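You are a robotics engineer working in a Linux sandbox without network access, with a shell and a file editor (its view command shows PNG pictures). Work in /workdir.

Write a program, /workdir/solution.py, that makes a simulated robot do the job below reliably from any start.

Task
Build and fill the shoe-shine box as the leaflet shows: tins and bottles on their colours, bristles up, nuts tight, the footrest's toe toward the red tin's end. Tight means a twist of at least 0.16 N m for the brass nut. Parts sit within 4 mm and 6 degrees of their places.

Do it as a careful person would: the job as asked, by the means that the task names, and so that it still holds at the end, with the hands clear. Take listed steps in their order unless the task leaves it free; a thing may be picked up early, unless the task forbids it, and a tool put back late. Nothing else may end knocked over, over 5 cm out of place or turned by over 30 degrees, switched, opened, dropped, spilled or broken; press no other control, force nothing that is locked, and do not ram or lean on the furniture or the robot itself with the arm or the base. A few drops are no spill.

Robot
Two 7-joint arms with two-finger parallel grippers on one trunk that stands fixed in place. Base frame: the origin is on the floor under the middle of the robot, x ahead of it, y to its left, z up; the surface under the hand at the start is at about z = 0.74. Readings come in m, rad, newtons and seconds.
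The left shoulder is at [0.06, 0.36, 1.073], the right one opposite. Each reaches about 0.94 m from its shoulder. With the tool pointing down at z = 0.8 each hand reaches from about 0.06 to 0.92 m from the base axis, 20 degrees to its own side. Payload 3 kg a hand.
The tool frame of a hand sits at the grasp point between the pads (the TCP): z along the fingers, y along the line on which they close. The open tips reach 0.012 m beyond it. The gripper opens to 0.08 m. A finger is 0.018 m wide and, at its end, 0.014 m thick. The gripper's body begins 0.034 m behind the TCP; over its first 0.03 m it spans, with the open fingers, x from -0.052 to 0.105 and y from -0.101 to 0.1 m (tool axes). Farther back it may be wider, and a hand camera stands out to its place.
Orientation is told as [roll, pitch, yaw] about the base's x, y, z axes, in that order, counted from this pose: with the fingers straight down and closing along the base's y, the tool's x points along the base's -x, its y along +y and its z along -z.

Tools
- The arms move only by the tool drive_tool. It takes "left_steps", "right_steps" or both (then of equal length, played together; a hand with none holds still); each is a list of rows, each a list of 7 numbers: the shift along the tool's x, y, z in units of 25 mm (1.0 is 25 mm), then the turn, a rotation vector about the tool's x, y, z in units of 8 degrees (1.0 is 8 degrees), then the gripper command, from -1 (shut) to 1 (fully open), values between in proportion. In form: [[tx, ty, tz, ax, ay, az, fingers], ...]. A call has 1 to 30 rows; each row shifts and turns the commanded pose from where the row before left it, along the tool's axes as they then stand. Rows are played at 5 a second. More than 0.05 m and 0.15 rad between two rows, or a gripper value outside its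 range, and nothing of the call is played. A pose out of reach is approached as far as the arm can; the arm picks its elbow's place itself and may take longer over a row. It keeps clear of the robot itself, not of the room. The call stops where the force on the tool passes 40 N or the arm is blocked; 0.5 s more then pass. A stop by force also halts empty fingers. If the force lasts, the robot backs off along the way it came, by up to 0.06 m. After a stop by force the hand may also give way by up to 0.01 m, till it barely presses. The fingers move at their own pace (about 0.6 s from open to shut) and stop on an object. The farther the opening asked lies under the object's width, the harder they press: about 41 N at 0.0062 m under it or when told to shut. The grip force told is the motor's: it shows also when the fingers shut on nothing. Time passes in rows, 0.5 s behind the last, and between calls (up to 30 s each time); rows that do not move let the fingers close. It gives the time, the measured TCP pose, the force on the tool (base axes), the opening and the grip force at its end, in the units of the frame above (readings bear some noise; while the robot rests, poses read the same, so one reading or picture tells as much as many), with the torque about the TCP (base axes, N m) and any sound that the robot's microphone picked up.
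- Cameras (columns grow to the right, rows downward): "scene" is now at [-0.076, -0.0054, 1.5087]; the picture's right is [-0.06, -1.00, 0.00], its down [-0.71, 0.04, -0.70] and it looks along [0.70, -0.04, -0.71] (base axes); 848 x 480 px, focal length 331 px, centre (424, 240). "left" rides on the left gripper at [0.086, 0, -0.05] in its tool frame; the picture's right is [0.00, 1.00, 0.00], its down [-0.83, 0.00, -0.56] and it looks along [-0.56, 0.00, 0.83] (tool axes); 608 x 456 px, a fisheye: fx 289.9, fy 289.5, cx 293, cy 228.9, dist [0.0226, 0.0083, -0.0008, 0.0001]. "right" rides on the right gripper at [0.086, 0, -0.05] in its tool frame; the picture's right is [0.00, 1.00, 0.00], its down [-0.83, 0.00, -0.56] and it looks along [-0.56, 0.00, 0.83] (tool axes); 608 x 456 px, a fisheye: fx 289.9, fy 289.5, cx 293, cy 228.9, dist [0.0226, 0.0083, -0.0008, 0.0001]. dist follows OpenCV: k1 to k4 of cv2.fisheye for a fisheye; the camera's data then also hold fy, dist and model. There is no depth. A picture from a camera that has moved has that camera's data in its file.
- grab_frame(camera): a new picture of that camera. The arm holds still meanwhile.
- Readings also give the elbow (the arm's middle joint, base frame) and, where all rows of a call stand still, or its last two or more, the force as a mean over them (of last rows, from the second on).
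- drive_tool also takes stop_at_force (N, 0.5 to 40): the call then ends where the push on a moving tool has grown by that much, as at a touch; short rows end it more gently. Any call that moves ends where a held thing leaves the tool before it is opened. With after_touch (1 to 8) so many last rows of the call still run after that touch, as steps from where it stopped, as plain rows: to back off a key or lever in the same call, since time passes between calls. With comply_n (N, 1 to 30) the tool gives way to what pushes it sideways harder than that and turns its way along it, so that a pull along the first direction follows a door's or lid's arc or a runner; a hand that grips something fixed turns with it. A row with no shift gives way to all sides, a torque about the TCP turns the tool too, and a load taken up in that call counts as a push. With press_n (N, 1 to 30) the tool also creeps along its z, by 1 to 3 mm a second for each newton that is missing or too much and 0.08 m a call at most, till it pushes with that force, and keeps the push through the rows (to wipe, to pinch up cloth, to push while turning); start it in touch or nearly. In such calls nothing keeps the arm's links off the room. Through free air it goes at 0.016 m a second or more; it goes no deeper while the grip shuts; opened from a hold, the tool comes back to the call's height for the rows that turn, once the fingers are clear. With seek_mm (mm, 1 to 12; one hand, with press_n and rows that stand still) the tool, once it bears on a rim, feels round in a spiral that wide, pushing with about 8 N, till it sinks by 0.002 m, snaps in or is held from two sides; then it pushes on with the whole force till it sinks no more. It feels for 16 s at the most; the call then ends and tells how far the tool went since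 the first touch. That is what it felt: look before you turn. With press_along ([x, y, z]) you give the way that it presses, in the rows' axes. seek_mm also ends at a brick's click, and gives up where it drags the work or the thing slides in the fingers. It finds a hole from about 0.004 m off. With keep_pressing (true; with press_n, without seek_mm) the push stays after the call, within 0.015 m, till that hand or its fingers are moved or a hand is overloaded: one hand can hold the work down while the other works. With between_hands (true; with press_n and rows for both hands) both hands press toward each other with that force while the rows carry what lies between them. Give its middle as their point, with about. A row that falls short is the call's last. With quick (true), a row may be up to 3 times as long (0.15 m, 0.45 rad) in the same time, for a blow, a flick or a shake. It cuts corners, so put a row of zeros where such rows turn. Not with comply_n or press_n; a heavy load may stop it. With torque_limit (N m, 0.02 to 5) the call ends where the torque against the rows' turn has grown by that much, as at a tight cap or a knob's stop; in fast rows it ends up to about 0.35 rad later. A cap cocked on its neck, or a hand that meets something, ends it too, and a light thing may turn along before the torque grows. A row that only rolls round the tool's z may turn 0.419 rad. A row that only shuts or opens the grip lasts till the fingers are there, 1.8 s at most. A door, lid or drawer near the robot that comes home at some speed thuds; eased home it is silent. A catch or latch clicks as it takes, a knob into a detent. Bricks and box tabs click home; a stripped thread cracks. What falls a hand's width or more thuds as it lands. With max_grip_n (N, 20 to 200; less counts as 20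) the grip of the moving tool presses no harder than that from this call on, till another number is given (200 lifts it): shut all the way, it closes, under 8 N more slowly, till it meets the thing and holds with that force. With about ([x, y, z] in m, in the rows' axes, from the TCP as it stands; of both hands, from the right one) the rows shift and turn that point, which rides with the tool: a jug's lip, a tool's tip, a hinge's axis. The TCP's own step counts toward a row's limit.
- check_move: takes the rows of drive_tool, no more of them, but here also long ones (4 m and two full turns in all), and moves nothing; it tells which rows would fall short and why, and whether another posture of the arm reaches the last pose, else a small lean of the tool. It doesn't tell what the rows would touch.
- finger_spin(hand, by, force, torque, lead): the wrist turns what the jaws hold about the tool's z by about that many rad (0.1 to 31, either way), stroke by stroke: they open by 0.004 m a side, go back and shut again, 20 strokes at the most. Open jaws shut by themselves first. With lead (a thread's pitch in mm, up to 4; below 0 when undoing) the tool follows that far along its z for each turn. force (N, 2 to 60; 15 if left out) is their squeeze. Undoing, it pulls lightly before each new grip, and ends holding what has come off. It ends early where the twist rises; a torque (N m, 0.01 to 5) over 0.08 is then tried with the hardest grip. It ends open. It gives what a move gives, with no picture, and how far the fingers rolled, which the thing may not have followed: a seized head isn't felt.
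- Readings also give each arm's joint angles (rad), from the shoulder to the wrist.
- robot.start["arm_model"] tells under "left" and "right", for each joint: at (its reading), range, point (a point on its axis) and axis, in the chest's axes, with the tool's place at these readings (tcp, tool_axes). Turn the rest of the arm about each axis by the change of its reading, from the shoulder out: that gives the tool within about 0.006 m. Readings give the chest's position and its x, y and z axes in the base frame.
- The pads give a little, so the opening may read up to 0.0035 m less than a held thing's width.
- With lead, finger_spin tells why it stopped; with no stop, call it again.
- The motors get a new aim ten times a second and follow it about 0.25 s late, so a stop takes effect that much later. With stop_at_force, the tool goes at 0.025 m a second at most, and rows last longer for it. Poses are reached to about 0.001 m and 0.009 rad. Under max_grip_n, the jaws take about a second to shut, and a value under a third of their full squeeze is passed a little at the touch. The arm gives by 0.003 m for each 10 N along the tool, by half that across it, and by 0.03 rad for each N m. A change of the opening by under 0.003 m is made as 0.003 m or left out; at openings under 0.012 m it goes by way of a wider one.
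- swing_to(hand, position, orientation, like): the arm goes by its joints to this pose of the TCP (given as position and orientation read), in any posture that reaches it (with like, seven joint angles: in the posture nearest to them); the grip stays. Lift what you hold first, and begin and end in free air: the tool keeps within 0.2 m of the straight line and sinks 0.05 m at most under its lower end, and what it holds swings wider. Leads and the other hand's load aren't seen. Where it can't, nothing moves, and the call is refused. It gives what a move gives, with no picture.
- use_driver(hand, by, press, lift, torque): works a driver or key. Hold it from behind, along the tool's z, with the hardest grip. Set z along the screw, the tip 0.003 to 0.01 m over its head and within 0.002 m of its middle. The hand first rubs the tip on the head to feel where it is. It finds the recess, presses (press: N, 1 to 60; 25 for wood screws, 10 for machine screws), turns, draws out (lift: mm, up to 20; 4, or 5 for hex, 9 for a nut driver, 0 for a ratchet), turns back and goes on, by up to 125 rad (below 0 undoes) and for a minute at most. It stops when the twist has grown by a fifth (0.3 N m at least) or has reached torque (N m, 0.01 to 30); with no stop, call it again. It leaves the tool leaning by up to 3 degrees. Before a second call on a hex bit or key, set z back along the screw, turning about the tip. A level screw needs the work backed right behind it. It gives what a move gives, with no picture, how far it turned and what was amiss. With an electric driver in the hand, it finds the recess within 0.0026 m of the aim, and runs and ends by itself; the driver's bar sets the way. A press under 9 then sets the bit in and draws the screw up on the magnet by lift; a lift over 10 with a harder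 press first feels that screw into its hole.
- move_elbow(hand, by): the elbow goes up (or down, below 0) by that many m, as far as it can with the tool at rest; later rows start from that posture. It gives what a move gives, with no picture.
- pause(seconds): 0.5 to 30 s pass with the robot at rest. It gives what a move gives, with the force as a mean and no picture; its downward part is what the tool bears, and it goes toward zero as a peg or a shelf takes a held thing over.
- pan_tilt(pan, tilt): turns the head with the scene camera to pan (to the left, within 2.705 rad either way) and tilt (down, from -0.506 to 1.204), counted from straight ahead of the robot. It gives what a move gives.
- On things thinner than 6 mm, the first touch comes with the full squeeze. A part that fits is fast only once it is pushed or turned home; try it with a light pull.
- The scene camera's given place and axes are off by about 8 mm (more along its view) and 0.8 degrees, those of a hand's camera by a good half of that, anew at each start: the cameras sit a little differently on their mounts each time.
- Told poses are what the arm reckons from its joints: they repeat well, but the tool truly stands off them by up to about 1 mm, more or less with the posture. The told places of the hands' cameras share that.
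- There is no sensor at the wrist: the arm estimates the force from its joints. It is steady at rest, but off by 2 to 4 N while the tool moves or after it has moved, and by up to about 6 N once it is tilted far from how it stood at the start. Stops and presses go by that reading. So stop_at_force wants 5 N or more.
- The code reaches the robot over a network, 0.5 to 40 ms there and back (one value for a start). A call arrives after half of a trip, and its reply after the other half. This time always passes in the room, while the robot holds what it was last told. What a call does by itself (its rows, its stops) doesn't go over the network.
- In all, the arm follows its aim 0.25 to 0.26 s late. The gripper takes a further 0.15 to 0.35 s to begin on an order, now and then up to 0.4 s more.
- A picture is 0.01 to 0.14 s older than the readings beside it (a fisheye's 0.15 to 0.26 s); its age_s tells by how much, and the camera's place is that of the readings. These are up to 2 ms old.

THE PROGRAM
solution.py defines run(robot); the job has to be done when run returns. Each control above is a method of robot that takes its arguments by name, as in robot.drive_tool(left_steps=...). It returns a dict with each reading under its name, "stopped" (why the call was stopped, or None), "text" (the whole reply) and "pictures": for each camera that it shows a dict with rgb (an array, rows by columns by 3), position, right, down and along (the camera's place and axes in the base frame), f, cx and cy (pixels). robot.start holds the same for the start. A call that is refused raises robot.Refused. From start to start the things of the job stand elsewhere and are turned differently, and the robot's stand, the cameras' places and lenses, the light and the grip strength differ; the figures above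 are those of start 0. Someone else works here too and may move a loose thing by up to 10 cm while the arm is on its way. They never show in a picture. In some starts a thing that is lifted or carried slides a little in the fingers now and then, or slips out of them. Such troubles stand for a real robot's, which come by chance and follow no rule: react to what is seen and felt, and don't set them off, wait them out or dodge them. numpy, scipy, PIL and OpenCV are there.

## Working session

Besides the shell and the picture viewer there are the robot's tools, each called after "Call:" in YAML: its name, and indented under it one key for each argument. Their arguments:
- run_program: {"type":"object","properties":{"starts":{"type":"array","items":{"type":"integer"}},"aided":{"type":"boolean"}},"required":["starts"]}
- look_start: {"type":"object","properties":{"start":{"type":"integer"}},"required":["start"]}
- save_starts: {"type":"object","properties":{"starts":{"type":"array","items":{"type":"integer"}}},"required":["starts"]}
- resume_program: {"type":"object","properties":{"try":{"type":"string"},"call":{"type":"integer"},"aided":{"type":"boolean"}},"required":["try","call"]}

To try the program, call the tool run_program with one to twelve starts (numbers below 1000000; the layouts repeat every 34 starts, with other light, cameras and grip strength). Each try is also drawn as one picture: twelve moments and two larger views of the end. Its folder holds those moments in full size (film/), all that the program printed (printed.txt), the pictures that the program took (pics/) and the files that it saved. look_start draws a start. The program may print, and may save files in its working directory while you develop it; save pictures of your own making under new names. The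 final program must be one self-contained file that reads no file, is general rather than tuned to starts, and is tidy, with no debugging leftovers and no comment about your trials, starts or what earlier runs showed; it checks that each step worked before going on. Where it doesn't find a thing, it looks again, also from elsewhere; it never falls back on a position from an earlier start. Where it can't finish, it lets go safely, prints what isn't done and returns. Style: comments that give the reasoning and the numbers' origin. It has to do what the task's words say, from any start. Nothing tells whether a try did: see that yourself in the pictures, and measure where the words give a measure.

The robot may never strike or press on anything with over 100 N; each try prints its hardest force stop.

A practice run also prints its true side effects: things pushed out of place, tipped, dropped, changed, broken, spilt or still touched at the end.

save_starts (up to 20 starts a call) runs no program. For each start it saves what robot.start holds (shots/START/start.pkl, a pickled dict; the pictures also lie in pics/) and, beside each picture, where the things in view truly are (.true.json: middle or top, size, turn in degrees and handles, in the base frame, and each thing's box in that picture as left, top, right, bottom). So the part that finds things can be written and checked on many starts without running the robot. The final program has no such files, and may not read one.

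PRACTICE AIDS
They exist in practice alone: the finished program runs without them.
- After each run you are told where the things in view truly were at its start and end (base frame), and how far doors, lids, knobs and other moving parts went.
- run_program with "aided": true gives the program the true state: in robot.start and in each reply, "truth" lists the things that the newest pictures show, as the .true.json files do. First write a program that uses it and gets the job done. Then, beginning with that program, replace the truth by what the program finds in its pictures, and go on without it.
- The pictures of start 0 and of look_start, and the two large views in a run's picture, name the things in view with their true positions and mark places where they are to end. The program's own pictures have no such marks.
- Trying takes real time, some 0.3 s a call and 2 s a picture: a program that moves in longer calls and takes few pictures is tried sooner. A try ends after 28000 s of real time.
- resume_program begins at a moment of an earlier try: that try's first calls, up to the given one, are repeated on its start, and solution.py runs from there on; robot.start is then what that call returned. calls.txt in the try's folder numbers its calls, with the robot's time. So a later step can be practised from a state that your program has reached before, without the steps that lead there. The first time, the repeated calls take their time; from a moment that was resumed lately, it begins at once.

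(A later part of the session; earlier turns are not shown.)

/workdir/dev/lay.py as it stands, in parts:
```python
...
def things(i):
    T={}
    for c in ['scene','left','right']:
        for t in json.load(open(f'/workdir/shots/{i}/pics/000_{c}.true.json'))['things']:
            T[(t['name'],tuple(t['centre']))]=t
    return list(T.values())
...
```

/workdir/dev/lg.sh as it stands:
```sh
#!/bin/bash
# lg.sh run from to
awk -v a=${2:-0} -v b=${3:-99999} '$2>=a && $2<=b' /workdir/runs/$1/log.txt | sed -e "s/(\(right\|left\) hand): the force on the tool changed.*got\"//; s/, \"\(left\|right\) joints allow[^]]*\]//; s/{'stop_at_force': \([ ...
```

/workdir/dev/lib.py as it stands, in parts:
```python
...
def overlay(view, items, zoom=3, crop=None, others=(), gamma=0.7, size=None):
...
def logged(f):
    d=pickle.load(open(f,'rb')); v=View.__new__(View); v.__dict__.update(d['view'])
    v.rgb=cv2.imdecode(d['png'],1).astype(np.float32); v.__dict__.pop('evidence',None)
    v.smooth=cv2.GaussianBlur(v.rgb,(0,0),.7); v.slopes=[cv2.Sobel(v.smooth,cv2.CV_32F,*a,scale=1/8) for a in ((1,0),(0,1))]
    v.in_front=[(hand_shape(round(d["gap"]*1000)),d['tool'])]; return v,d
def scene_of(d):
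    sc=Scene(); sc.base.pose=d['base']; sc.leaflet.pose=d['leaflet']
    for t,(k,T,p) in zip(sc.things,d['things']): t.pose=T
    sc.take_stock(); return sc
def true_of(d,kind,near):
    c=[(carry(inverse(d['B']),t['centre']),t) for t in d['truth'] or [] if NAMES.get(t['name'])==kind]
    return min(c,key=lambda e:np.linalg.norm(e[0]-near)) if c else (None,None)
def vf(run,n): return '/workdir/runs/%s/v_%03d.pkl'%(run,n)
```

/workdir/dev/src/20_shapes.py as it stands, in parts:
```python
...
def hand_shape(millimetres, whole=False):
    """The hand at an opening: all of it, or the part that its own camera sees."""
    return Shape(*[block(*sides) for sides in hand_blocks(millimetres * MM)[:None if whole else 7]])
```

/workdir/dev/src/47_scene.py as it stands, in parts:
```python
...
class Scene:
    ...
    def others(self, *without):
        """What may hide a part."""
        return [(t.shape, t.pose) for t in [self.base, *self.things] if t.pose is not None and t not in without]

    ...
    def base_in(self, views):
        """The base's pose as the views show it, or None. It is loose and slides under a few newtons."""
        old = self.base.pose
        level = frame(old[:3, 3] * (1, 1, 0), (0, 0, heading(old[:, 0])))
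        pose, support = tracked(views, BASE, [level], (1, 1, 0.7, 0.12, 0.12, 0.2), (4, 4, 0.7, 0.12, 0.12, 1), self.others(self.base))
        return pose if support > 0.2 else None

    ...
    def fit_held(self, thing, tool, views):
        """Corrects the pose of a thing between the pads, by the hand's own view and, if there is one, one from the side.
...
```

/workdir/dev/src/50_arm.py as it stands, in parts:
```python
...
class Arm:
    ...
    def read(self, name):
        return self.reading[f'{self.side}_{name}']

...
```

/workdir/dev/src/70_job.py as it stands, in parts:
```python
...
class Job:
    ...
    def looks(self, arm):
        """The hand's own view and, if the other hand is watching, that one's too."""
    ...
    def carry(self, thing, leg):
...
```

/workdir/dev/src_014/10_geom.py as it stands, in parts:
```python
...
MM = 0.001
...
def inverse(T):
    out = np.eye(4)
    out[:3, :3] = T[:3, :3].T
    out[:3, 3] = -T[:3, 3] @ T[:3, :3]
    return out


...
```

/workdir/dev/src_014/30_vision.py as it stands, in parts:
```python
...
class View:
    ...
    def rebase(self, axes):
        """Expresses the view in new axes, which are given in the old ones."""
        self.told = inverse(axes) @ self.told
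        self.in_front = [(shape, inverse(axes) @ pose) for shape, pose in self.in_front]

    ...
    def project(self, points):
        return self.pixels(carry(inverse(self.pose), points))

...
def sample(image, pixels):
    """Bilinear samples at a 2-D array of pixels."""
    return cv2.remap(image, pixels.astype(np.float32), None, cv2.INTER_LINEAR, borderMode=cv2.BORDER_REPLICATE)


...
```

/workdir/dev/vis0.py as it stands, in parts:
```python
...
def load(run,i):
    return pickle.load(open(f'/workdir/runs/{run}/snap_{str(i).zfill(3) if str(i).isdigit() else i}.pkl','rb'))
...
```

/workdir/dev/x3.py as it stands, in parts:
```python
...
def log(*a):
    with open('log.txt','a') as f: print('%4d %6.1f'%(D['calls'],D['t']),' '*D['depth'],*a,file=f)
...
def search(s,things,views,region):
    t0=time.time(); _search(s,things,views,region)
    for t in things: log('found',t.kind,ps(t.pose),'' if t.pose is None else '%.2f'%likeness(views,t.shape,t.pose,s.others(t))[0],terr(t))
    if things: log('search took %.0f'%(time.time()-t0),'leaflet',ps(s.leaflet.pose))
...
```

```bash
cd /workdir/runs; python3 - <<'E'
import re,glob,numpy as np
for f in sorted(glob.glob('01[348]_start*/log.txt')):
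    prev=None
    for l in open(f):
        if ' set_down ' in l: prev=None
        m=re.search(r'hold (.*?) (\d) ([\d.]+) \[(.*?)\] \[(.*?)\] before err\[(.*?)\]\s+after err\[(.*?)\](.*)',l)
        if m and prev is None:
            prev=1
            b=np.array(m[6].split(),float); a=np.array(m[7].split(),float); r=np.array(m[5].split(),float)
            if np.linalg.norm(b)>2.9 or float(m[3])<0.33 or abs(r).max()>2.5: print(f[:12],l.split()[0],m[1],m[2],m[3],'rot',r,'before',b,'after',a,m[8])
E
```

```text
014_start40/ 82 brown tin 2 0.28 rot [-0.3 -0.8 -0. ] before [ 0.4 -1.1  0.1] after [ 0.2 -0.5 -0.8]  T0 Y-69.0
014_start40/ 168 dauber 2 0.17 rot [-0.2  0.   0.1] before [ 0.9 -1.2 -1. ] after [ 0.5 -1.  -0.9]  T1 Y117.0
014_start46/ 83 brown tin 2 0.31 rot [-0.1 -0.4 -0. ] before [ 0.1 -1.1  0.5] after [-0.6 -1.3 -1.1]  T0 Y158.0
014_start46/ 175 dauber 2 0.25 rot [-0.2 -0.   0.2] before [ 0.3 -1.4 -0.3] after [ 0.2 -0.1 -1. ]  T0 Y-104.0
014_start46/ 285 white bottle 2 0.35 rot [-0.1 -0.6  0.1] before [-1.3  1.8 -2. ] after [-0.1  1.2 -1.5]  T1 Y-139.0
014_start49/ 138 brush 1 0.26 rot [ 0.1  0.1 -0.2] before [-0.3  0.8 -1.5] after [ 0.1 -0.2 -1.6]  T3 Y-90.0
014_start61/ 193 dauber 2 0.25 rot [ 0.2  0.3 -0.1] before [-0.9  1.1 -1.2] after [-0.9  0.7 -1. ]  T0 Y27.0
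014_start61/ 336 white bottle 2 0.30 rot [-0.  -0.4  0.1] before [-2.4 -1.3  1.5] after [-0.8 -0.6  1.4]  T3 Y-51.0
014_start61/ 363 white bottle 2 0.40 rot [ 0.2 -0.8 -0.2] before [-2.9 -0.3 -0.5] after [-1.9  0.4 -1.3]  T1 Y-49.0
018_start36/ 135 brush 2 0.30 rot [ 0.   0.2 -0.3] before [-0.7  0.5  0.1] after [-0.6 -0.5 -0.1]  T0 Y90.0
018_start36/ 174 brush 2 0.30 rot [-0.1 -1.1 -0.8] before [-1.1 -1.9  1.3] after [-0.6 -1.9  0.1]  T4 Y90.0
018_start36/ 230 dauber 2 0.30 rot [ 0.3  0.1 -0.4] before [-0.4 -1.2 -1. ] after [-0.2  0.3 -1.7]  T3 Y-12.0
018_start41/ 143 brush 2 0.29 rot [ 0.1  0.7 -0.1] before [ 0.9 -0.8  4.7] after [-0.3 -0.5  1.2]  T0 Y-90.0
018_start41/ 183 dauber 2 0.28 rot [-0.1  0.3 -0.1] before [ 0.1 -0.5  1.1] after [-0.5 -0.7 -0.5]  T92 Y-10.0
018_start41/ 219 dauber 2 0.33 rot [-0.5 -0.7  0.5] before [ 3.  -2.9 -0.9] after [ 0.1 -0.9 -0.9]  T2 Y-154.0
018_start41/ 305 divider 2 0.56 rot [-0.3  4.2 -0. ] before [0.7 0.9 3.7] after [-0.1 -1.  -1. ]  T4 Y-90.0
018_start41/ 402 end board 2 0.59 rot [ 0.3  3.6 -0. ] before [ 1.9 -0.6  6.1] after [-0.5 -0.8 -1.2]  T4 Y-180.0
018_start41/ 531 nut 2 0.13 rot [-0.   0.2 -0. ] before [-1.9 -0.9  3.1] after [-2.4 -1.1  2.5]  T1 Y88.0
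018_start44/ 152 brush 2 0.28 rot [-0.2 -0.4  0.7] before [ 0.2 -1.6  0. ] after [-0.5 -2.   0.2]  T1 Y90.0
018_start44/ 181 dauber 2 0.29 rot [-0.2 -0.   0.1] before [ 0.9 -1.6 -0.9] after [ 0.5 -1.3 -0.7]  T0 Y3.0
018_start44/ 251 white bottle 2 0.44 rot [ 0.  0. -0.] before [ 0.4 -2.9 -1. ] after [-0.7 -1.  -0.6]  T90 Y7.0
018_start44/ 289 white bottle 2 0.45 rot [-0.   1.6 -0.2] before [-0.1 -3.  -1.7] after [-0.6 -0.8 -1.3]  T2 Y81.0
018_start50/ 168 dauber 2 0.29 rot [-0.3 -0.1 -0.1] before [-0.2 -1.3  0.2] after [-0.9 -0.6 -1.3]  T1 Y-95.0
018_start50/ 290 white bottle 2 0.33 rot [-0.4 -0.7  0.6] before [-0.5  4.7  0.9] after [-0.1  1.  -0.6]  T1 Y-36.0
018_start50/ 347 side board 2 0.54 rot [0.4 3.5 0.1] before [0.2 0.4 3.1] after [-0.6  0.2 -0.1]  T3 Y-90.0
018_start50/ 549 nut 2 0.42 rot [ 0. -0.  0.] before [ 0.4 -3.   1.2] after [-0.  -2.9  0.6]  T0 Y-3.0
018_start54/ 144 brush 2 0.32 rot [-0.1  0.6  0.3] before [-0.9  0.9  0.6] after [-0.8  0.1 -0.1]  T0 Y90.0
018_start54/ 254 dauber 2 0.40 rot [ 0.2 -0.4 -0.2] before [-3.  -0.1  0.9] after [ 0.4  0.1 -0.5]  T1 Y124.0
018_start54/ 286 white bottle 2 0.44 rot [-0.1 -0.4  0.1] before [-1.9 -2.6  0.5] after [-0.6 -0.3 -1.6]  T0 Y-175.0
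018_start62/ 129 black tin 2 0.25 rot [-0.1 -0.2  0. ] before [-0.1 -3.5  7. ] after [-0.1 -2.9  6.1]  T17 Y-116.0
018_start62/ 195 dauber 2 0.28 rot [ 0.1  0.1 -0. ] before [-0.1 -1.1 -0.1] after [ 0.1 -1.1 -0.1]  T1 Y-7.0
018_start62/ 254 white bottle 2 0.31 rot [-0.1  0.   0.1] before [-0.3 -2.  -0.5] after [-0.4 -1.8 -1. ]  T1 Y-51.0
018_start64/ 91 brown tin 2 0.12 rot [-0.  -0.4 -0. ] before [ 0.4 -1.1  5.5] after [ 0.1 -1.6  5.7]  T0 Y-54.0
018_start64/ 164 brown tin 2 0.21 rot [-0.   0.6  0. ] before [-1.9 -2.2  7.4] after [-0.9 -1.1  7.8]  T1 Y-88.0
018_start64/ 417 dauber 2 0.32 rot [ 0.1 -0.8 -0.1] before [2.1 0.9 0.6] after [ 0.5 -0.9  0.1]  T3 Y-123.0
018_start64/ 491 white bottle 2 0.43 rot [-0.   0.  -0.2] before [ 1.3 -1.5 -2.2] after [ 0.5  0.3 -1.7]  T1 Y-9.0
018_start64/ 522 white bottle 2 0.30 rot [-0.1 -0.2  0. ] before [-0.4 -1.9 11.4] after [-0.7 -2.3 10.3]  T0 Y32.0
```

```bash
cd /workdir/dev; W=190 ./lg.sh 018_start36 330 760 | grep -v " look \| base \| side " | head -70; cat ../runs/018_start36/printed.txt
```

```text
 174 337.8 hold brush 2 0.30 [0.2 -0.5 1.2] [-0.1 -1.1 -0.8] before err[-1.1 -1.9 1.3] after err[-0.6 -1.9 0.1] T4 Y90.0
 174 337.8 lower right [36.6 -66.2 -0.1] t0.1 y90.1 0.0070
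 182 349.8 * drive_tool F7 row 7 } [-0.2, -0.6, 0.2] 0.0272
 182 349.8 -> 0.0053
 187 353.3 hold brush 2 0.29 [0.6 0. -0. ] [-0. -1.1 0.3] before err[0.1 -1.2 0.1] after err[0.1 -1.8 0. ] T5 Y90.0
 187 353.3 lower right [36.5 -66.3 -0.1] t0.1 y90.1 0.0070
 195 365.2 * drive_tool F7 row 7 } [-1.2, 0.6, 1.1] 0.0272
 196 382.4 * drive_tool SEEK {'stopped': None, 'the right tool went since the first touch': [-0.0041, -0.004, -0.0051]} [1.0, -11.2, 9.1] 0.0272
 196 382.4 -> -0.0002
 203 388.3 refit brush P 0.44 d[2.3 1.5 1.2] a1.1 err[0.3 -3.1 1.3] T0 Y90.0
 203 388.3 review [-202.3 -486.4 -15.9] 0.0700 0.1900
 214 418.2 refit dauber 0.67 d[-0.3 -0.1 0.1] a0.8 err[-0.5 0.4 0.2] T94 Y179.0
 214 418.2 refit nut 0.67 d[-0.5 -0.3 0. ] a0.0 err[-0.3 -0. 0. ] T0 Y-83.0
 214 418.2 carry dauber right c3.4 g[-8.5 0. 42. ] l-45 via [-130. -355. -14.] t0.0 y105.0
 217 428.9 refit dauber 0.66 d[0.7 0.5 0.3] a1.3 err[0.1 0.9 0.6] T94 Y179.0
 217 428.9 refit nut 0.77 d[0.5 0.4 0. ] a0.0 err[0.2 0.4 0. ] T0 Y-83.0
 222 437.3 set_down right [-130. -355. -14.] t0.0 y105.0 None
 230 456.9 hold dauber 2 0.30 [-0.5 -0.5 1.5] [0.3 0.1 -0.4] before err[-0.4 -1.2 -1. ] after err[-0.2 0.3 -1.7] T3 Y-12.0
 230 456.9 lower right [-130. -355. -14.] t0.0 y105.0 0.0160
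 237 468.3 -> -0.0002
 244 474.4 refit dauber 0.70 d[-0.1 -0. -0. ] a0.1 err[-0.6 1.2 -0.8] T0 Y-12.0
 244 474.4 carry dauber right c0.6 g[-0. 0. 42.] l-20 place
 249 487.7 refit dauber 0.72 d[0.1 -1.5 0. ] a0.1 err[-0.5 -0.3 -0.8] T0 Y-12.0
 249 487.7 refit nut 0.49 d[-0.1 -0.9 0.1] a0.0 err[0.1 -0.5 0.1] T0 Y-83.0
 253 494.7 set_down right [38.6 -1.9 0.7] t0.0 y18.7 P:dauber
 259 508.9 hold dauber 2 0.34 [-1.1 -0.2 0.4] [0.1 -0.4 -0.1] before err[-0.7 0.1 -0.5] after err[0.6 0.3 -0.5] T0 Y-80.0
 259 508.9 lower right [38.8 -3. 0.2] t0.1 y18.9 0.0070
 265 518.8 * drive_tool F7 row 8 } [-0.6, -1.7, 0.5] 0.0151
 265 518.8 -> 0.0015
 272 524.7 refit dauber P 0.60 d[-0.5 -0.1 -0.3] a0.3 err[-0.1 -0.3 -0.8] T0 Y-80.0
 272 524.7 carry blue bottle right c1.1 g[0. 0. 69.] l-25 place
 276 537.0 refit blue bottle 0.74 d[0.1 0.7 0.1] a0.3 err[-0.2 1.2 -0.6] T0 Y-90.0
 276 537.0 refit white bottle 0.54 d[-0.3 -0.4 0. ] a0.0 err[-1. -0.4 -0.6] T0 Y39.0
 276 537.0 refit nut 0.66 d[-0.3 0.9 0.1] a0.0 err[-0.4 0.5 0.1] T0 Y-92.0
 276 537.0 refit footrest 0.62 d[0.6 -0.2 0.8] a0.5 err[0.4 -1.1 -0. ] T0 Y-90.0
 279 542.1 * drive_tool {} {'stopped': 'stopped in row 1 (right hand): the force on the tool passed its limit at 40 N (the readings are from after the stop)', 'stops so far': '1, the hardest
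 280 543.8 set_down right [38.7 39.9 -0.1] t0.1 y22.7 P:blue bottle
 286 557.1 hold blue bottle 2 0.37 [0.4 0. 0.1] [0. -0.3 -0. ] before err[-0.3 -0.5 -1. ] after err[-0.4 -0.5 -1.3] T0 Y-133.0
 286 557.1 lower right [38.7 39.7 0. ] t0.1 y22.7 0.0070
 294 569.5 * drive_tool F7 row 8 } [-0.1, -0.6, 0.9] 0.0214
 294 569.5 -> 0.0011
 301 575.3 refit blue bottle P 0.51 d[-0.1 -0.4 -0.9] a0.6 err[0.8 0.5 -1.4] T0 Y-134.0
 301 575.3 carry white bottle right c2.3 g[0. 0. 69.] l-30 place
 305 587.2 refit white bottle 0.62 d[0.6 0.4 0. ] a0.2 err[-0.4 0.1 -0.6] T0 Y39.0
 309 594.2 set_down right [38.9 85.9 0. ] t0.1 y48.7 P:white bottle
 315 606.6 hold white bottle 2 0.40 [-0.7 -0.3 1.1] [0.2 -0.3 -0.3] before err[-0.9 -0.7 -0.3] after err[0.4 -0.1 -0.9] T1 Y64.0
 315 606.6 lower right [38.4 86.1 0.1] t0.1 y48.8 0.0070
 320 614.7 -> 0.0006
 327 620.7 refit white bottle P 0.61 d[-0.8 0.2 -0.3] a0.6 err[0.3 0.6 -1.4] T0 Y64.0
 327 620.7 carry divider left c2.1 g[30. 0. 33.] l-10 place
 332 634.7 refit divider 0.64 d[0.1 0.6 0. ] a0.0 err[0.1 0.6 -0.5] T0 Y-90.0
 336 641.8 set_down left [-2.2 -2. 0. ] t0.0 y-89.8 P:divider
 342 655.1 hold divider 2 0.56 [-0.7 0.2 1.2] [0.2 -0. 0.1] before err[-0.7 0.7 0.3] after err[-0.5 -0.2 -0.7] T1 Y-90.0
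 342 655.1 lower left [-2.6 -3.2 -0.6] t0.2 y-90.0 0.0160
 351 665.2 hold divider 2 0.62 [0.2 -0.3 -0.5] [0. 0.1 -0.1] before err[-0.4 -0.7 -1.1] after err[-0.9 -0.4 -0.6] T0 Y-90.0
 352 668.0 * drive_tool F7 row 6 } [-0.8, -0.4, 0.0] 0.0053
 352 668.0 -> 0.0012
 359 673.5 refit divider P 0.88 d[-0.1 -0.1 -0.1] a0.1 err[-0.5 -0.7 -0.7] T0 Y-90.0
 368 697.0 set_down right [73.3 -3. -0.3] t0.2 y90.0 P:side board
 374 713.0 lower right [73.2 -2.3 0.2] t0.2 y90.0 0.0420
 387 733.4 * drive_tool F7 row 19 } [-0.2, 0.1, 0.4] 0.0054
 387 733.4 -> 0.0005
 398 753.5 refit end board 0.74 d[-0. 0.4 0. ] a0.3 err[-0. 0.4 0. ] T0 Y-90.0
The box is built and filled.
```

```bash
cd /workdir/dev; grep -h "passed its limit" ../runs/01[348]_start*/log.txt | sed -e "s/, \"\(left\|right\) joints allow[^]]*\]//" | cut -c1-420; W=190 ./lg.sh 018_start36 240 338 | grep -v " look \| base \| side " | head -30; echo; W=190 ./lg.sh 018_start62 150 330 | grep -v " look \| base \| side " | head -40
```

```text
 510 1008.3      * drive_tool {} {'stopped': 'stopped in row 18 (left hand): the force on the tool passed its limit at 49 N (the readings are from after the stop) (hand on the other arm); the commanded pose is now the measured one', 'left hand out of reach, approached as far as the arm can': 'row 18 (row 18: the arm would meet the other arm; short by 0.007 m and 0.035 rad)', 'stops so far': '1, the hardest at 49 N', 
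 510 1008.3    TROUBLE set_down the left arm was stopped: stopped in row 18 (left hand): the force on the tool passed its limit at 49 N (the readings are from after the stop) (hand on the other arm); the commanded pose is now the measured one
 535 1038.2   TROUBLE carry the left arm was stopped: stopped in row 18 (left hand): the force on the tool passed its limit at 49 N (the readings are from after the stop) (hand on the other arm); the commanded pose is now the measured one
 279  542.1     * drive_tool {} {'stopped': 'stopped in row 1 (right hand): the force on the tool passed its limit at 40 N (the readings are from after the stop); the commanded pose is now the measured one', 'stops so far': '1, the hardest at 40 N', 'stopped in row 1 (right hand)': 'the force on the tool passed its limit at 40 N (the readings are from after the stop); the commanded pose is now the measured one'} [-1.
 102  209.4     * drive_tool {} {'stopped': 'stopped in row 2 (right hand): the force on the tool passed its limit at 40 N (the readings are from after the stop); the commanded pose is now the measured one', 'stops so far': '1, the hardest at 40 N', 'stopped in row 2 (right hand)': 'the force on the tool passed its limit at 40 N (the readings are from after the stop); the commanded pose is now the measured one'} [1.0
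 124 246.3 refit brush 0.63 d[-0.1 0.6 0.1] a1.3 err[0.2 0.7 0.3] T0 Y79.0
 124 246.3 refit nut 0.54 d[0.3 -0.7 0. ] a0.0 err[-0.1 -0.4 0. ] T0 Y-92.0
 124 246.3 refit footrest 0.71 d[-0.4 -0.9 0.3] a0.5 err[-0.2 -0.9 -0.9] T0 Y-90.0
 129 254.6 set_down right [37. -66.6 -0.2] t0.0 y90.0 P:brush
 135 269.0 hold brush 2 0.30 [1. -0.1 0. ] [0. 0.2 -0.3] before err[-0.7 0.5 0.1] after err[-0.6 -0.5 -0.1] T0 Y90.0
 135 269.0 lower right [36.6 -66. -0.1] t0.1 y90.1 0.0070
 143 281.7 * drive_tool F7 row 8 } [-1.3, -0.8, -1.2] 0.0272
 143 281.7 -> 0.0044
 150 287.7 refit brush P 0.50 d[-0.5 -1. 1.2] a1.0 err[-0.4 -1.5 0.7] T5 Y90.0
 150 287.7 review [36.6 -66.5 21.7] 0.1000 0.2100
 160 312.8 refit brush P 0.58 d[-0.8 0. -0.3] a0.8 err[-0.7 -1.7 1.2] T5 Y90.0
 160 312.8 carry brush right c2.9 g[0. 0. 17.] l-10 place
 163 319.5 refit brush 0.54 d[0.1 -0.2 0.3] a0.9 err[-0.7 -1.9 1.5] T5 Y90.0
 168 327.9 set_down right [37.1 -66.2 0.7] t0.2 y90.0 P:brush
 174 337.8 hold brush 2 0.30 [0.2 -0.5 1.2] [-0.1 -1.1 -0.8] before err[-1.1 -1.9 1.3] after err[-0.6 -1.9 0.1] T4 Y90.0
 174 337.8 lower right [36.6 -66.2 -0.1] t0.1 y90.1 0.0070

 73 155.9 refit brown tin 0.62 d[0.1 1.1 0. ] a0.0 err[-0.1 -0.2 -0.2] T0 Y-90.0
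 73 155.9 refit nut 0.72 d[0.3 -0.8 0. ] a0.0 err[0.1 -1. 0. ] T0 Y1.0
 73 155.9 refit nut 0.71 d[-0.3 -0.7 -0. ] a0.0 err[-0.6 -0.8 0. ] T0 Y122.0
 73 155.9 refit footrest 0.71 d[-0.5 -0.2 0.3] a0.3 err[-0.3 -0.9 -0.6] T0 Y-90.0
 77 163.5 set_down right [-37. 0.2 0.4] t0.1 y67.5 P:brown tin
 83 176.6 hold brown tin 2 0.40 [0. 0.6 0.6] [-0.1 -1.3 0. ] before err[0.7 -0.7 0.5] after err[0.2 -0.3 -0.1] T1 Y-70.0
 83 176.6 lower right [-36.9 0.2 0.4] t0.1 y67.5 0.0070
 87 183.7 * drive_tool F7 row 8 } [0.1, 1.3, 1.2] 0.0508
 87 183.7 -> 0.0005
 94 189.3 refit brown tin P 0.27 d[-0.1 0.5 -0.3] a0.3 err[-0.3 -0.4 -1. ] T0 Y-69.0
 94 189.3 carry black tin right c1.0 g[0. 0. 21.] l-0 place
 98 202.7 refit black tin 0.40 d[0.2 -0.9 0.2] a0.1 err[-3. -0.9 2.9] T24 Y174.0
 98 202.7 refit nut 0.66 d[-1.2 -0.3 0. ] a0.0 err[-1.2 -1.3 0. ] T0 Y1.0
 102 209.4 * drive_tool {} {'stopped': 'stopped in row 2 (right hand): the force on the tool passed its limit at 40 N (the readings are from after the stop)', 'stops so far': '1, the hardest
 102 209.4 TROUBLE carry the fingers shut to 0.0 mm on the black tin
 102 209.4 recover
 106 215.2 hunt black tin 0.2700
 106 215.2 review [-217. -336.9 -0. ] 0.1450 0.2700
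 116 232.4 refit nut 0.75 d[1.1 1.3 0. ] a0.0 err[-0. 0. 0.] T0 Y1.0
 116 232.4 found black tin [-226.1 -316.1 -13.6] t0.0 y-0.3 0.55 err[-2.1 -1.1 5.1] T17 Y150.0
 116 232.4 search took 2 leaflet [182.2 -64.6 -21. ] t0.1 y1.2
 116 232.4 carry black tin right c1.0 g[0. 0. 21.] l-0 place
 119 244.8 refit black tin 0.45 d[-2.3 0. -0.4] a0.1 err[-4.4 -1.1 4.8] T17 Y150.0
 119 244.8 refit nut 0.69 d[-1.4 0.2 0. ] a0.0 err[-1.4 0.2 0. ] T0 Y1.0
 123 252.4 set_down right [-36.5 73.6 -0.3] t0.1 y74.1 P:black tin
 129 266.4 hold black tin 2 0.25 [-0.6 0.1 0.9] [-0.1 -0.2 0. ] before err[-0.1 -3.5 7. ] after err[-0.1 -2.9 6.1] T17 Y-116.0
 129 266.4 lower right [-36.7 73.2 0. ] t0.0 y74.1 0.0070
 137 277.9 * drive_tool F7 row 5 } [0.2, 0.2, 0.3] 0.0502
 137 277.9 -> 0.0099
 142 281.4 hold black tin 2 0.27 [-1.2 -0. 2.1] [-0.1 0.3 0. ] before err[1. -2.9 5.5] after err[1.4 -1.8 3.4] T9 Y-117.0
 142 281.4 lower right [-36.8 73.1 0. ] t0.0 y74.1 0.0070
 147 289.7 * drive_tool F7 row 7 } [-0.1, 1.5, 0.8] 0.0502
 148 306.9 * drive_tool SEEK {'stopped': None, 'the right tool went since the first touch': [-0.0038, -0.0012, -0.0026], 'stops so far': '1, the hardest at 40 N'} [-0.1, -3.7, 7.3] 0.0502
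 148 306.9 -> 0.0037
 155 313.1 refit black tin P 0.56 d[3.2 1.9 -2.9] a0.4 err[-0.5 -0.6 -0.6] T0 Y-116.0
 155 313.1 carry brush right c7.8 g[-32. 0. 21.] l-0 place
 159 328.2 refit brush 0.58 d[-0.5 -0.1 0.1] a0.6 err[-0.2 -0.7 0.3] T0 Y-90.0
 159 328.2 refit white bottle None 
 159 328.2 refit blue bottle 0.61 d[0.4 0.7 0. ] a0.3 err[-0. 0.7 -0.6] T0 Y179.0
 159 328.2 refit footrest 0.68 d[1.2 1.1 0.6] a0.6 err[0.9 0.2 0. ] T0 Y-90.0
```

```bash
cd /workdir/dev; W=150 ./lg.sh 018_start54 0 3000 | grep "carry\|review\|hunt\|TROUBLE\|tighten\|finger_spin\|found\|NOTRAVEL\|nut" | awk '$2>330' | grep -v "refit nut 0.[5-9]" | head -70
```

```text
 181 363.2 review [182.5 -358.9 -15.6] 0.0700 0.1900
 191 399.5 carry dauber right c6.4 g[7. 0. 7.] l120 via [-131.9 -205. -2.1] t94.0 y180.0
 222 468.5 review [-158.1 -204.8 -4. ] 0.0700 0.1900
 233 496.9 carry dauber left c6.7 g[8.5 0. 50. ] l60 place
 238 516.1 refit nut 0.44 d[-1.8 -0.2 0. ] a0.0 err[-2.4 1.1 0. ] T0 Y-169.0
 238 516.1 carry dauber left c9.3 g[-8.5 0. 50. ] l-35 place
 269 571.4 carry white bottle right c2.4 g[0. 0. 69.] l-30 place
 301 627.8 carry divider left c2.2 g[30. 0. 33.] l-10 place
 330 678.0 carry side board right c6.3 g[-90. 0. 38.] l-30 place
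 363 740.0 carry side board left c1.1 g[-45. 0. 38.] l-10 place
 393 794.9 carry end board left c1.3 g[30. 0. 106.] l20 place
 428 852.8 carry end board left c1.1 g[30. 0. 106.] l-0 place
 462 911.3 carry bridge left c1.5 g[-20. 0. 20.] l-0 place
 496 969.2 carry nut right c0.6 g[0. 0. 17.] l-0 place
 504 989.6 set_down right [-0.6 -127.8 124.1] t0.0 y90.0 P:nut
 511 1004.8 hold nut 2 0.49 [-1.1 -0. 1.4] [0. -0.1 -0. ] before err[-1.2 -1.8 0.5] after err[-1.2 -0.7 -0.9] T1 Y-111.0
 519 1017.8 spin right nut 
 520 1080.0 * finger_spin {'stopped': None, 'fingers rolled': 19.024, 'strokes': 7} [1.1, 0.6, -2.1] 0.0414
 523 1142.2 * finger_spin {'stopped': None, 'fingers rolled': 15.533, 'strokes': 6} [0.2, 0.0, -2.8] 0.0411
 525 1176.1 * finger_spin {'stopped': 'TWIST', 'fingers rolled': 3.211, 'strokes': 4} [0.7, 0.5, -1.7] 0.0411
 529 1191.6 * finger_spin {'stopped': 'TWIST', 'fingers rolled': 0.017, 'strokes': 2} [0.7, 0.3, -2.1] 0.0396
 531 1204.3 * finger_spin {'stopped': 'TWIST', 'fingers rolled': 0.017, 'strokes': 2} [0.1, -0.1, -1.7] 0.0396
 533 1220.9 * finger_spin {'stopped': 'TWIST', 'fingers rolled': 0.908, 'strokes': 2} [1.2, 0.0, -2.2] 0.0402
 537 1236.7 * finger_spin {'stopped': 'TWIST', 'fingers rolled': 0.0, 'strokes': 2} [0.6, -0.8, -0.5] 0.0393
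 539 1249.7 * finger_spin {'stopped': 'TWIST', 'fingers rolled': 0.0, 'strokes': 2} [-0.2, -0.1, -2.0] 0.0393
 544 1268.3 * finger_spin {'stopped': 'TWIST', 'fingers rolled': 0.035, 'strokes': 2} [-0.6, -0.2, -1.0] 0.0393
 557 1282.1 refit nut P 0.12 d[0. 0. 0.] a0.0 err[-0.4 0. 5.3] T0 Y-115.0
 557 1282.1 tighten P:nut
 561 1291.5 refit nut P 0.33 d[0.2 1. 0.4] a0.1 err[-0.3 1. 5.7] T0 Y-115.0
 567 1299.9 spin right nut 
 568 1311.4 * finger_spin {'stopped': 'TWIST', 'fingers rolled': 0.035, 'strokes': 2} [2.0, 0.7, -1.0] 0.0393
 573 1328.1 * finger_spin {'stopped': 'TWIST', 'fingers rolled': 0.017, 'strokes': 2} [0.4, -0.8, -1.3] 0.0393
 578 1344.9 * finger_spin {'stopped': 'TWIST', 'fingers rolled': 0.017, 'strokes': 2} [1.6, 0.4, -1.2] 0.0396
 583 1361.5 * finger_spin {'stopped': 'TWIST', 'fingers rolled': 0.0, 'strokes': 2} [0.4, 0.1, -0.4] 0.0396
 591 1382.2 * finger_spin {'stopped': 'TWIST', 'fingers rolled': 0.0, 'strokes': 2} [0.8, -0.9, -1.5] 0.0396
 594 1396.7 * finger_spin {'stopped': 'TWIST', 'fingers rolled': 0.017, 'strokes': 2} [0.6, -0.5, -1.2] 0.0399
 596 1409.3 * finger_spin {'stopped': 'TWIST', 'fingers rolled': 0.017, 'strokes': 2} [1.3, -0.1, -0.5] 0.0399
 598 1422.0 * finger_spin {'stopped': 'TWIST', 'fingers rolled': 0.0, 'strokes': 2} [0.4, 0.1, -1.3] 0.0405
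 601 1436.2 * finger_spin {'stopped': 'TWIST', 'fingers rolled': 0.017, 'strokes': 2} [0.4, 0.3, -0.6] 0.0396
 608 1443.3 refit nut P 0.21 d[-0. -0.2 -0.1] a0.0 err[0. 0.8 5.6] T0 Y-117.0
 608 1443.3 tighten P:nut
 611 1446.5 refit nut P 0.22 d[-0. 0.1 0.1] a0.0 err[0. 0.9 5.8] T0 Y-117.0
 619 1457.6 spin right nut 
 620 1469.3 * finger_spin {'stopped': 'TWIST', 'fingers rolled': 0.017, 'strokes': 2} [-0.9, 0.2, -2.6] 0.0396
 622 1482.0 * finger_spin {'stopped': 'TWIST', 'fingers rolled': 0.017, 'strokes': 2} [1.1, 0.2, -1.3] 0.0396
 627 1498.7 * finger_spin {'stopped': 'TWIST', 'fingers rolled': 0.017, 'strokes': 2} [0.8, -0.1, -0.4] 0.0399
 629 1511.5 * finger_spin {'stopped': 'TWIST', 'fingers rolled': 0.017, 'strokes': 2} [1.6, -0.5, -1.2] 0.0399
 637 1532.4 * finger_spin {'stopped': 'TWIST', 'fingers rolled': 0.035, 'strokes': 2} [0.3, 0.2, -2.4] 0.0402
 640 1548.4 * finger_spin {'stopped': 'TWIST', 'fingers rolled': 0.401, 'strokes': 2} [0.5, -1.0, -1.7] 0.0405
 644 1563.8 * finger_spin {'stopped': 'TWIST', 'fingers rolled': 0.0, 'strokes': 2} [0.8, 0.4, -2.4] 0.0393
 648 1579.1 * finger_spin {'stopped': 'TWIST', 'fingers rolled': 0.035, 'strokes': 2} [0.7, -0.6, -0.9] 0.0393
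 652 1594.6 * finger_spin {'stopped': 'TWIST', 'fingers rolled': 0.0, 'strokes': 2} [0.8, 0.7, -3.2] 0.0393
 657 1598.9 refit nut P 0.27 d[0.5 0.2 0.2] a0.0 err[-0.1 -0.3 5.9] T0 Y-118.0
 657 1598.9 tighten P:nut
 660 1603.3 refit nut P 0.31 d[-0.6 0.9 0.3] a0.0 err[-0.7 0.6 6.2] T0 Y-118.0
 668 1614.5 spin right nut 
 669 1626.5 * finger_spin {'stopped': 'TWIST', 'fingers rolled': 0.035, 'strokes': 2} [0.4, 0.0, -1.1] 0.0402
 672 1640.7 * finger_spin {'stopped': 'TWIST', 'fingers rolled': 0.035, 'strokes': 2} [-0.6, 0.1, -2.0] 0.0393
 675 1654.7 * finger_spin {'stopped': 'TWIST', 'fingers rolled': 0.0, 'strokes': 2} [-0.6, 0.7, -1.7] 0.0393
 678 1668.7 * finger_spin {'stopped': 'TWIST', 'fingers rolled': 0.0, 'strokes': 2} [0.8, 0.6, -1.8] 0.0393
 682 1684.1 * finger_spin {'stopped': 'TWIST', 'fingers rolled': 0.0, 'strokes': 2} [-0.4, -0.1, -1.7] 0.0393
 685 1699.7 * finger_spin {'stopped': 'TWIST', 'fingers rolled': 0.0, 'strokes': 2} [-0.3, -0.2, -2.4] 0.0396
 690 1716.7 * finger_spin {'stopped': 'TWIST', 'fingers rolled': 0.0, 'strokes': 2} [0.7, 0.2, -1.4] 0.0396
 692 1729.3 * finger_spin {'stopped': 'TWIST', 'fingers rolled': 0.0, 'strokes': 2} [0.9, 0.2, -1.6] 0.0405
 694 1742.0 * finger_spin {'stopped': 'TWIST', 'fingers rolled': 0.017, 'strokes': 2} [-0.4, 0.4, -1.1] 0.0393
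 700 1747.7 refit nut P 0.16 d[0. 0. 0.] a0.0 err[0.3 1.4 6.3] T0 Y-119.0
 700 1747.7 tighten P:nut
 703 1750.8 refit nut P 0.31 d[-0.4 -0.9 -0.4] a0.0 err[-0.1 0.5 5.9] T0 Y-119.0
 711 1762.0 spin right nut 
 712 1773.6 * finger_spin {'stopped': 'TWIST', 'fingers rolled': 0.035, 'strokes': 2} [0.2, -0.8, -1.1] 0.0402
```

```bash
cd /workdir/dev; W=250 ./lg.sh 018_start54 1000 1020;  W=250 ./lg.sh 018_start54 1760 2400 | grep -v " look \| base \| side " | cut -c1-150 | tail -32; cat > t36.py <<'E'
from lib import *
import re
# hand height after each spin series vs. nut truth
for run in sorted(os.listdir('/workdir/runs')):
    if not run.startswith(('014','018')): continue
    L=open('/workdir/runs/%s/log.txt'%run).read().split('\n')
    for i,l in enumerate(L):
        if re.search(r' spin (left|right)',l) and '->' in L[i-1]:
            nxt=next((m for m in L[i:] if ' look ' in m),None)
            if not nxt: continue
            n=int(nxt.split()[3]); d=pickle.load(open(vf(run,n),'rb'))
            rolled=sum(float(re.search(r"rolled': ([-\d.]+)",m)[1]) for m in L[i:L.index(nxt)] if 'finger_spin' in m)
            g=[m for m in L[:i] if 'carry nut' in m][-1].split('g[')[1].split(']')[0].split()[-1]
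            print(run,'touch',L[i-1].split()[-1],'grasp z',g,'rolled %.1f'%rolled,'hand z after %.1f'%(d['tool'][2,3]*1000-60-124), 'calls',sum('finger_spin' in m for m in L[i:L.index(nxt)]))
E
python3 t36.py
```

```text
 509 1003.5 look 103 right gap 26.4 q7 -77 model -71 bend 61 q56 [12. 62.] miss 1.2 0.5
 509 1003.5 base [-0.5 -0.1 -0.3] [0. -0.3 1.6]
 511 1004.8 look 104 left gap 79.8 q7 -53 model -50 bend 31 q56 [26. 36.] miss 1.5 0.3
 511 1004.8 base [-0.5 -1. 0.1] [0.3 -0.4 0.5]
 511 1004.8 refit end board P 0.57 d[0.9 -0.4 0. ] a0.5 err[-0.9 -0.3 -0.9] T0 Y-180.0
 511 1004.8 refit end board P None 
 511 1004.8 refit bridge P 0.75 d[-0.1 0.2 0.5] a0.2 err[-0.5 -0.1 -1. ] T0 Y-90.0
 511 1004.8 hold nut 2 0.49 [-1.1 -0. 1.4] [0. -0.1 -0. ] before err[-1.2 -1.8 0.5] after err[-1.2 -0.7 -0.9] T1 Y-111.0
 511 1004.8 lower right [0. -128.4 123.7] t0.0 y90.2 0.0140
 519 1017.8 * drive_tool F7 row 9 } [-0.3, -0.2, -0.5] 0.0264
 519 1017.8 -> 0.0066
 519 1017.8 spin right nut 
 828 2090.2 carry nut left c0.7 g[0. 0. 17.] l-0 place
 832 2100.9 refit nut 0.77 d[1.1 1. 0.1] a0.0 err[-0. 0.7 0.1] T0 Y-146.0
 836 2107.7 set_down left [-1.1 129.5 123.8] t0.0 y-90.3 P:nut
 842 2122.7 refit end board P None 
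 842 2122.7 refit end board P 0.62 d[-0.3 0.2 -0.8] a0.5 err[-0.2 -0.8 -0.6] T0 Y0.0
 842 2122.7 refit bridge P 0.77 d[-1. -0. -0.5] a0.3 err[-0.2 -1.2 -1.1] T0 Y-90.0
 842 2122.7 hold nut 2 0.50 [-1.3 0.3 1.3] [-0. 0.1 -0. ] before err[-0.3 0.4 1. ] after err[-0. -0.9 -0.3] T0 Y-117.0
 842 2122.7 lower left [-0.6 128.1 124.2] t0.0 y-90.3 0.0140
 848 2132.9 * drive_tool F7 row 9 } [0.9, -3.2, 0.2] 0.0261
 848 2132.9 -> 0.0063
 848 2132.9 spin left nut 
 849 2194.7 * finger_spin {'stopped': None, 'fingers rolled': 17.977, 'strokes': 7} [0.6, -3.0, 0.4] 0.0411
 851 2256.0 * finger_spin {'stopped': None, 'fingers rolled': 15.708, 'strokes': 6} [1.6, -3.1, -0.6] 0.0408
 856 2295.1 * finger_spin {'stopped': 'TWIST', 'fingers rolled': 3.752, 'strokes': 4} [1.2, -4.7, 0.1] 0.0405
 858 2308.0 * finger_spin {'stopped': 'TWIST', 'fingers rolled': 0.017, 'strokes': 2} [1.3, -3.6, 0.2] 0.0393
 864 2312.3 refit nut P 0.54 d[1.1 0.6 0. ] a0.2 err[0.3 -0.3 -0.9] T0 Y-123.0
 864 2312.3 carry footrest right c0.5 g[0. 0. 21.] l10 place
 868 2325.0 refit footrest 0.76 d[-0.8 1.1 -0.4] a0.3 err[-1.3 -1.9 -0.6] T0 Y-90.0
 873 2333.6 set_down right [-2.2 -0.2 124.1] t0.0 y-90.3 P:footrest
 879 2347.5 refit end board P 0.61 d[-0.1 0.2 0.1] a0.2 err[-0. -0.9 -0.7] T0 Y179.0
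 879 2347.5 refit end board P 0.61 d[0.2 0.1 0.2] a0.4 err[0. -0.1 -0.7] T0 Y-1.0
 879 2347.5 refit bridge P 0.59 d[0.4 0.4 0.4] a0.2 err[-0.6 -0.2 -0.9] T0 Y-90.0
 879 2347.5 hold footrest 2 0.48 [-1.4 -0.5 1.4] [0.2 0.3 -0. ] before err[-0.9 -2.3 0.6] after err[-0.4 -0.7 -0.5] T0 Y-90.0
 879 2347.5 lower right [-1.6 0.8 123.9] t0.0 y-90.3 0.0120
 885 2354.2 refit end board P 0.63 d[-0. 0.2 0.2] a0.2 err[0. -0.5 -0.5] T0 Y179.0
 885 2354.2 refit end board P 0.61 d[-0.1 0.1 -0.1] a0.1 err[-0.1 0.3 -0.8] T0 Y-1.0
 885 2354.2 refit bridge P 0.54 d[-0.1 0.1 -0.1] a0.2 err[-0.7 0.2 -0.9] T0 Y-90.0
 885 2354.2 hold footrest 2 0.51 [0. 0.1 0.1] [-0.1 -0.1 0. ] before err[0.1 -0.2 -1.3] after err[-0. -0.2 -1.5] T0 Y-90.0
 886 2356.9 -> 0.0003
 893 2362.8 refit footrest P 0.73 d[-0. -0.8 0.9] a0.6 err[-0.6 -0.8 -0.6] T0 Y-90.0
 893 2362.8 review [0.2 1. 59.6] 0.1600 0.3000
 904 2394.2 END [('dauber', 5), ('nut', 6), ('nut', 2)] []
014_start40 touch 0.0063 grasp z 17. rolled 38.6 hand z after 19.5 calls 4
014_start40 touch 0.0065 grasp z 17. rolled 42.0 hand z after 20.0 calls 5
014_start46 touch 0.0057 grasp z 15. rolled 40.4 hand z after 15.8 calls 5
014_start46 touch 0.0070 grasp z 17. rolled 37.6 hand z after 18.7 calls 4
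014_start49 touch 0.0066 grasp z 17. rolled 43.2 hand z after 19.9 calls 5
014_start49 touch 0.0062 grasp z 17. rolled 38.9 hand z after 19.7 calls 4
018_start36 touch 0.0065 grasp z 17. rolled 37.8 hand z after 16.5 calls 4
018_start36 touch 0.0061 grasp z 17. rolled 37.4 hand z after 18.0 calls 4
018_start41 touch 0.0089 grasp z 17. rolled 39.1 hand z after 22.6 calls 9
018_start44 touch 0.0058 grasp z 15. rolled 73.6 hand z after 14.7 calls 7
018_start44 touch 0.0062 grasp z 17. rolled 53.9 hand z after 17.3 calls 5
018_start50 touch 0.0059 grasp z 17. rolled 37.8 hand z after 18.1 calls 4
018_start50 touch 0.0083 grasp z 17. rolled 38.4 hand z after 19.6 calls 5
018_start54 touch 0.0066 grasp z 17. rolled 38.7 hand z after 21.8 calls 9
018_start54 touch 0.0063 grasp z 17. rolled 37.5 hand z after 20.9 calls 4
018_start62 touch 0.0061 grasp z 17. rolled 38.0 hand z after 19.1 calls 4
018_start62 touch 0.0067 grasp z 17. rolled 37.5 hand z after 19.0 calls 4
018_start64 touch 0.0066 grasp z 17. rolled 37.9 hand z after 16.5 calls 4
018_start64 touch 0.0067 grasp z 17. rolled 38.4 hand z after 17.4 calls 4
```

```bash
cd /workdir/dev; cp -r src src_018; cat > holds.py <<'E'
from lib import *
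import re
def hold_cases(runs):
    out=[]
    for run in runs:
        L=open('/workdir/runs/%s/log.txt'%run).read().split('\n'); looks=[]; first=True
        for l in L:
            w=l.split()
            if len(w)>3 and w[2]=='look': looks.append(int(w[3]))
            if ' set_down ' in l: first=True
            m=re.search(r' hold (.*?) (\d) ([\d.]+) \[(.*?)\] \[(.*?)\] before err\[(.*?)\]\s+after err\[(.*?)\]',l)
            if m: out.append(dict(run=run,call=int(w[0]),kind=m[1],ns=looks[-int(m[2]):],support=float(m[3]),first=first,before=np.array(m[6].split(),float),after=np.array(m[7].split(),float))); first=False
    return out
def load_case(c):
    vs=[logged(vf(c['run'],n)) for n in c['ns']]; d=vs[0][1]; sc=scene_of(vs[-1][1]); th=sc.things[d['load']]
    th.place=None; tool=d['tool']; th.pose=tool@d['hold']; views=[v for v,_ in vs]
    if len(views)>1:
        v=views[1]; v.in_front.append((hand_shape(round(d['gap']/MM),True),tool))
        b=sc.base_in([v])
        if b is not None: v.rebase(b@inverse(sc.base.pose))
    q,t=true_of(vs[-1][1],th.kind,th.centre)
    return sc,th,tool,views,q,t
R18=[r for r in sorted(os.listdir('/workdir/runs')) if r.startswith(('014','018'))]
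if __name__=='__main__':
    C=hold_cases(R18); print(len(C),sum(c['first'] for c in C))
    ims=[]
    for run,call in (('018_start64',91),('018_start64',522),('018_start41',531),('018_start62',129),('018_start36',135),('014_start40',168)):
        c=[c for c in C if c['run']==run and c['call']==call][0]; sc,th,tool,views,q,t=load_case(c)
        ims.append(np.hstack([overlay(v,[(th.shape,th.pose)],others=sc.others(th),size=(330,300)) for v in views]))
    cv2.imwrite('/workdir/pics/a.png',np.vstack([np.hstack(ims[i:i+2]) for i in (0,2,4)])[...,::-1])
E
export OMP_NUM_THREADS=1 OPENBLAS_NUM_THREADS=1; python3 holds.py
```

```text
290 191
```

View /workdir/pics/a.png

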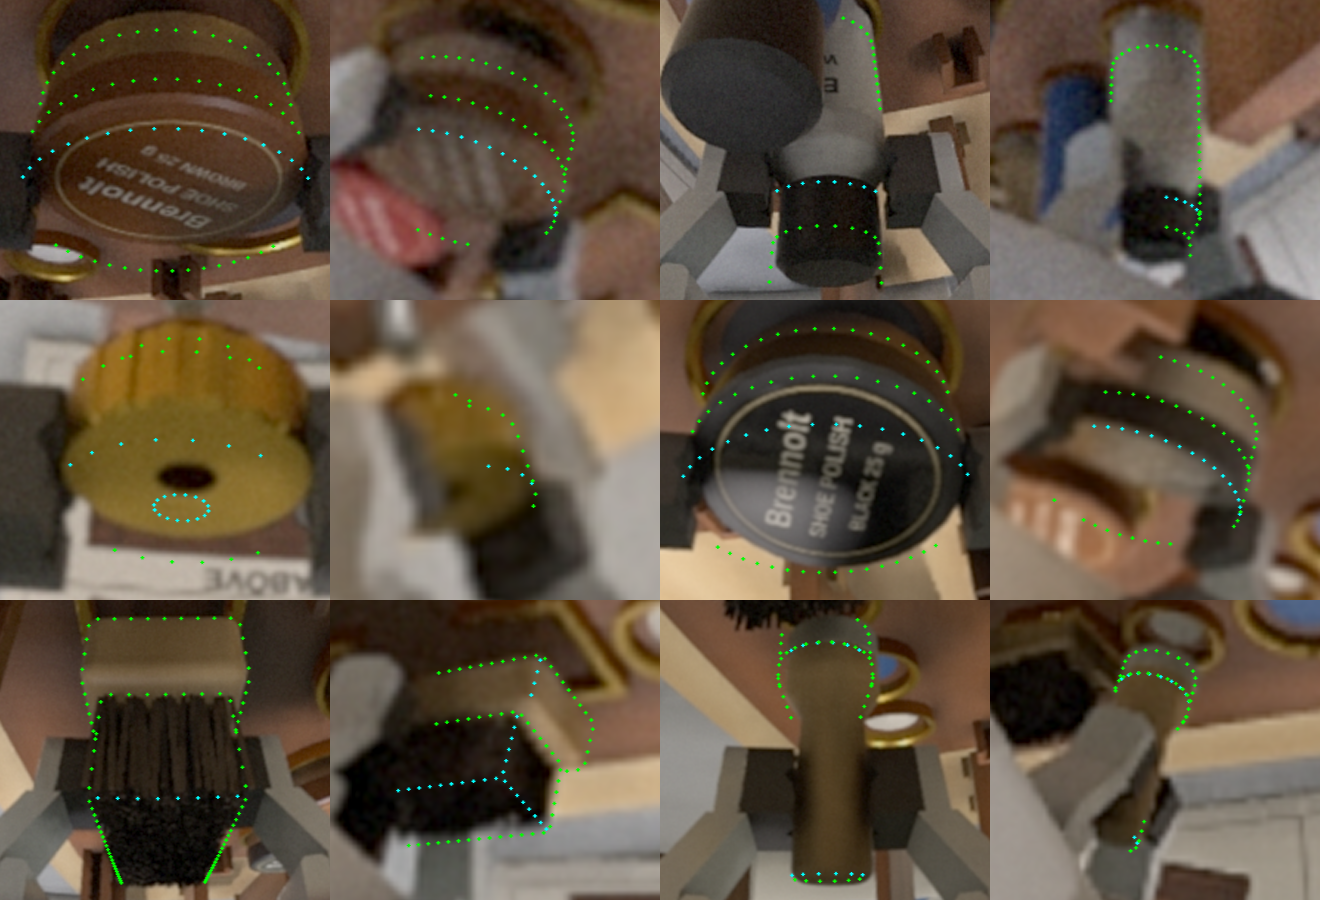

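```bash
cd /workdir/dev; cat > t37.py <<'E'
from holds import *
# radius of the lid's gold ring
C=hold_cases(R18); res=[]
for c in C:
    if 'tin' in c['kind'] and c['first'] and np.linalg.norm(c['before'])<2:
        sc,th,tool,views,q,t=load_case(c); sc.fit_held(th,tool,views); v=views[0]
        r=np.arange(14,25,.1); a=np.linspace(0,2*np.pi,200)
        P=np.stack([r[:,None]*np.cos(a),r[:,None]*np.sin(a),np.full((len(r),len(a)),21.5)],-1)*MM
        im=sample(v.rgb,v.project(carry(th.pose,P)))[...,1]
        pk=r[np.argmax(im[40:90]-cv2.GaussianBlur(im,(1,0),0.1,sigmaY=8)[40:90],0)+40] if 0 else r[40+np.argmax((im-cv2.blur(im,(1,21)))[40:90],0)]
        A=np.c_[np.ones(200),np.cos(a),np.sin(a)]; w=np.ones(200)
        for _ in range(8): x=np.linalg.lstsq(A*w[:,None],pk*w,rcond=None)[0]; w=1/np.sqrt(1+((pk-A@x)/.2)**2)
        print(c['kind'],x,end=' | ')
        if len(res)>10: break
        res.append(x)
E
python3 t37.py
```

```text
red tin [20.559  1.525  0.322] | brown tin [20.523  1.143  0.706] | black tin [20.448  1.533  0.243] | red tin [20.506  1.539  0.412] | brown tin [20.658  2.413  0.763] | red tin [20.434  1.432 -0.011] | brown tin [20.443  1.358  0.227] | black tin [20.431  1.406 -0.117] | red tin [20.371  1.255 -0.412] | brown tin [20.381  1.349 -0.144] | red tin [20.466  1.316  0.003] | brown tin [20.517  1.303  0.038] | 
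```

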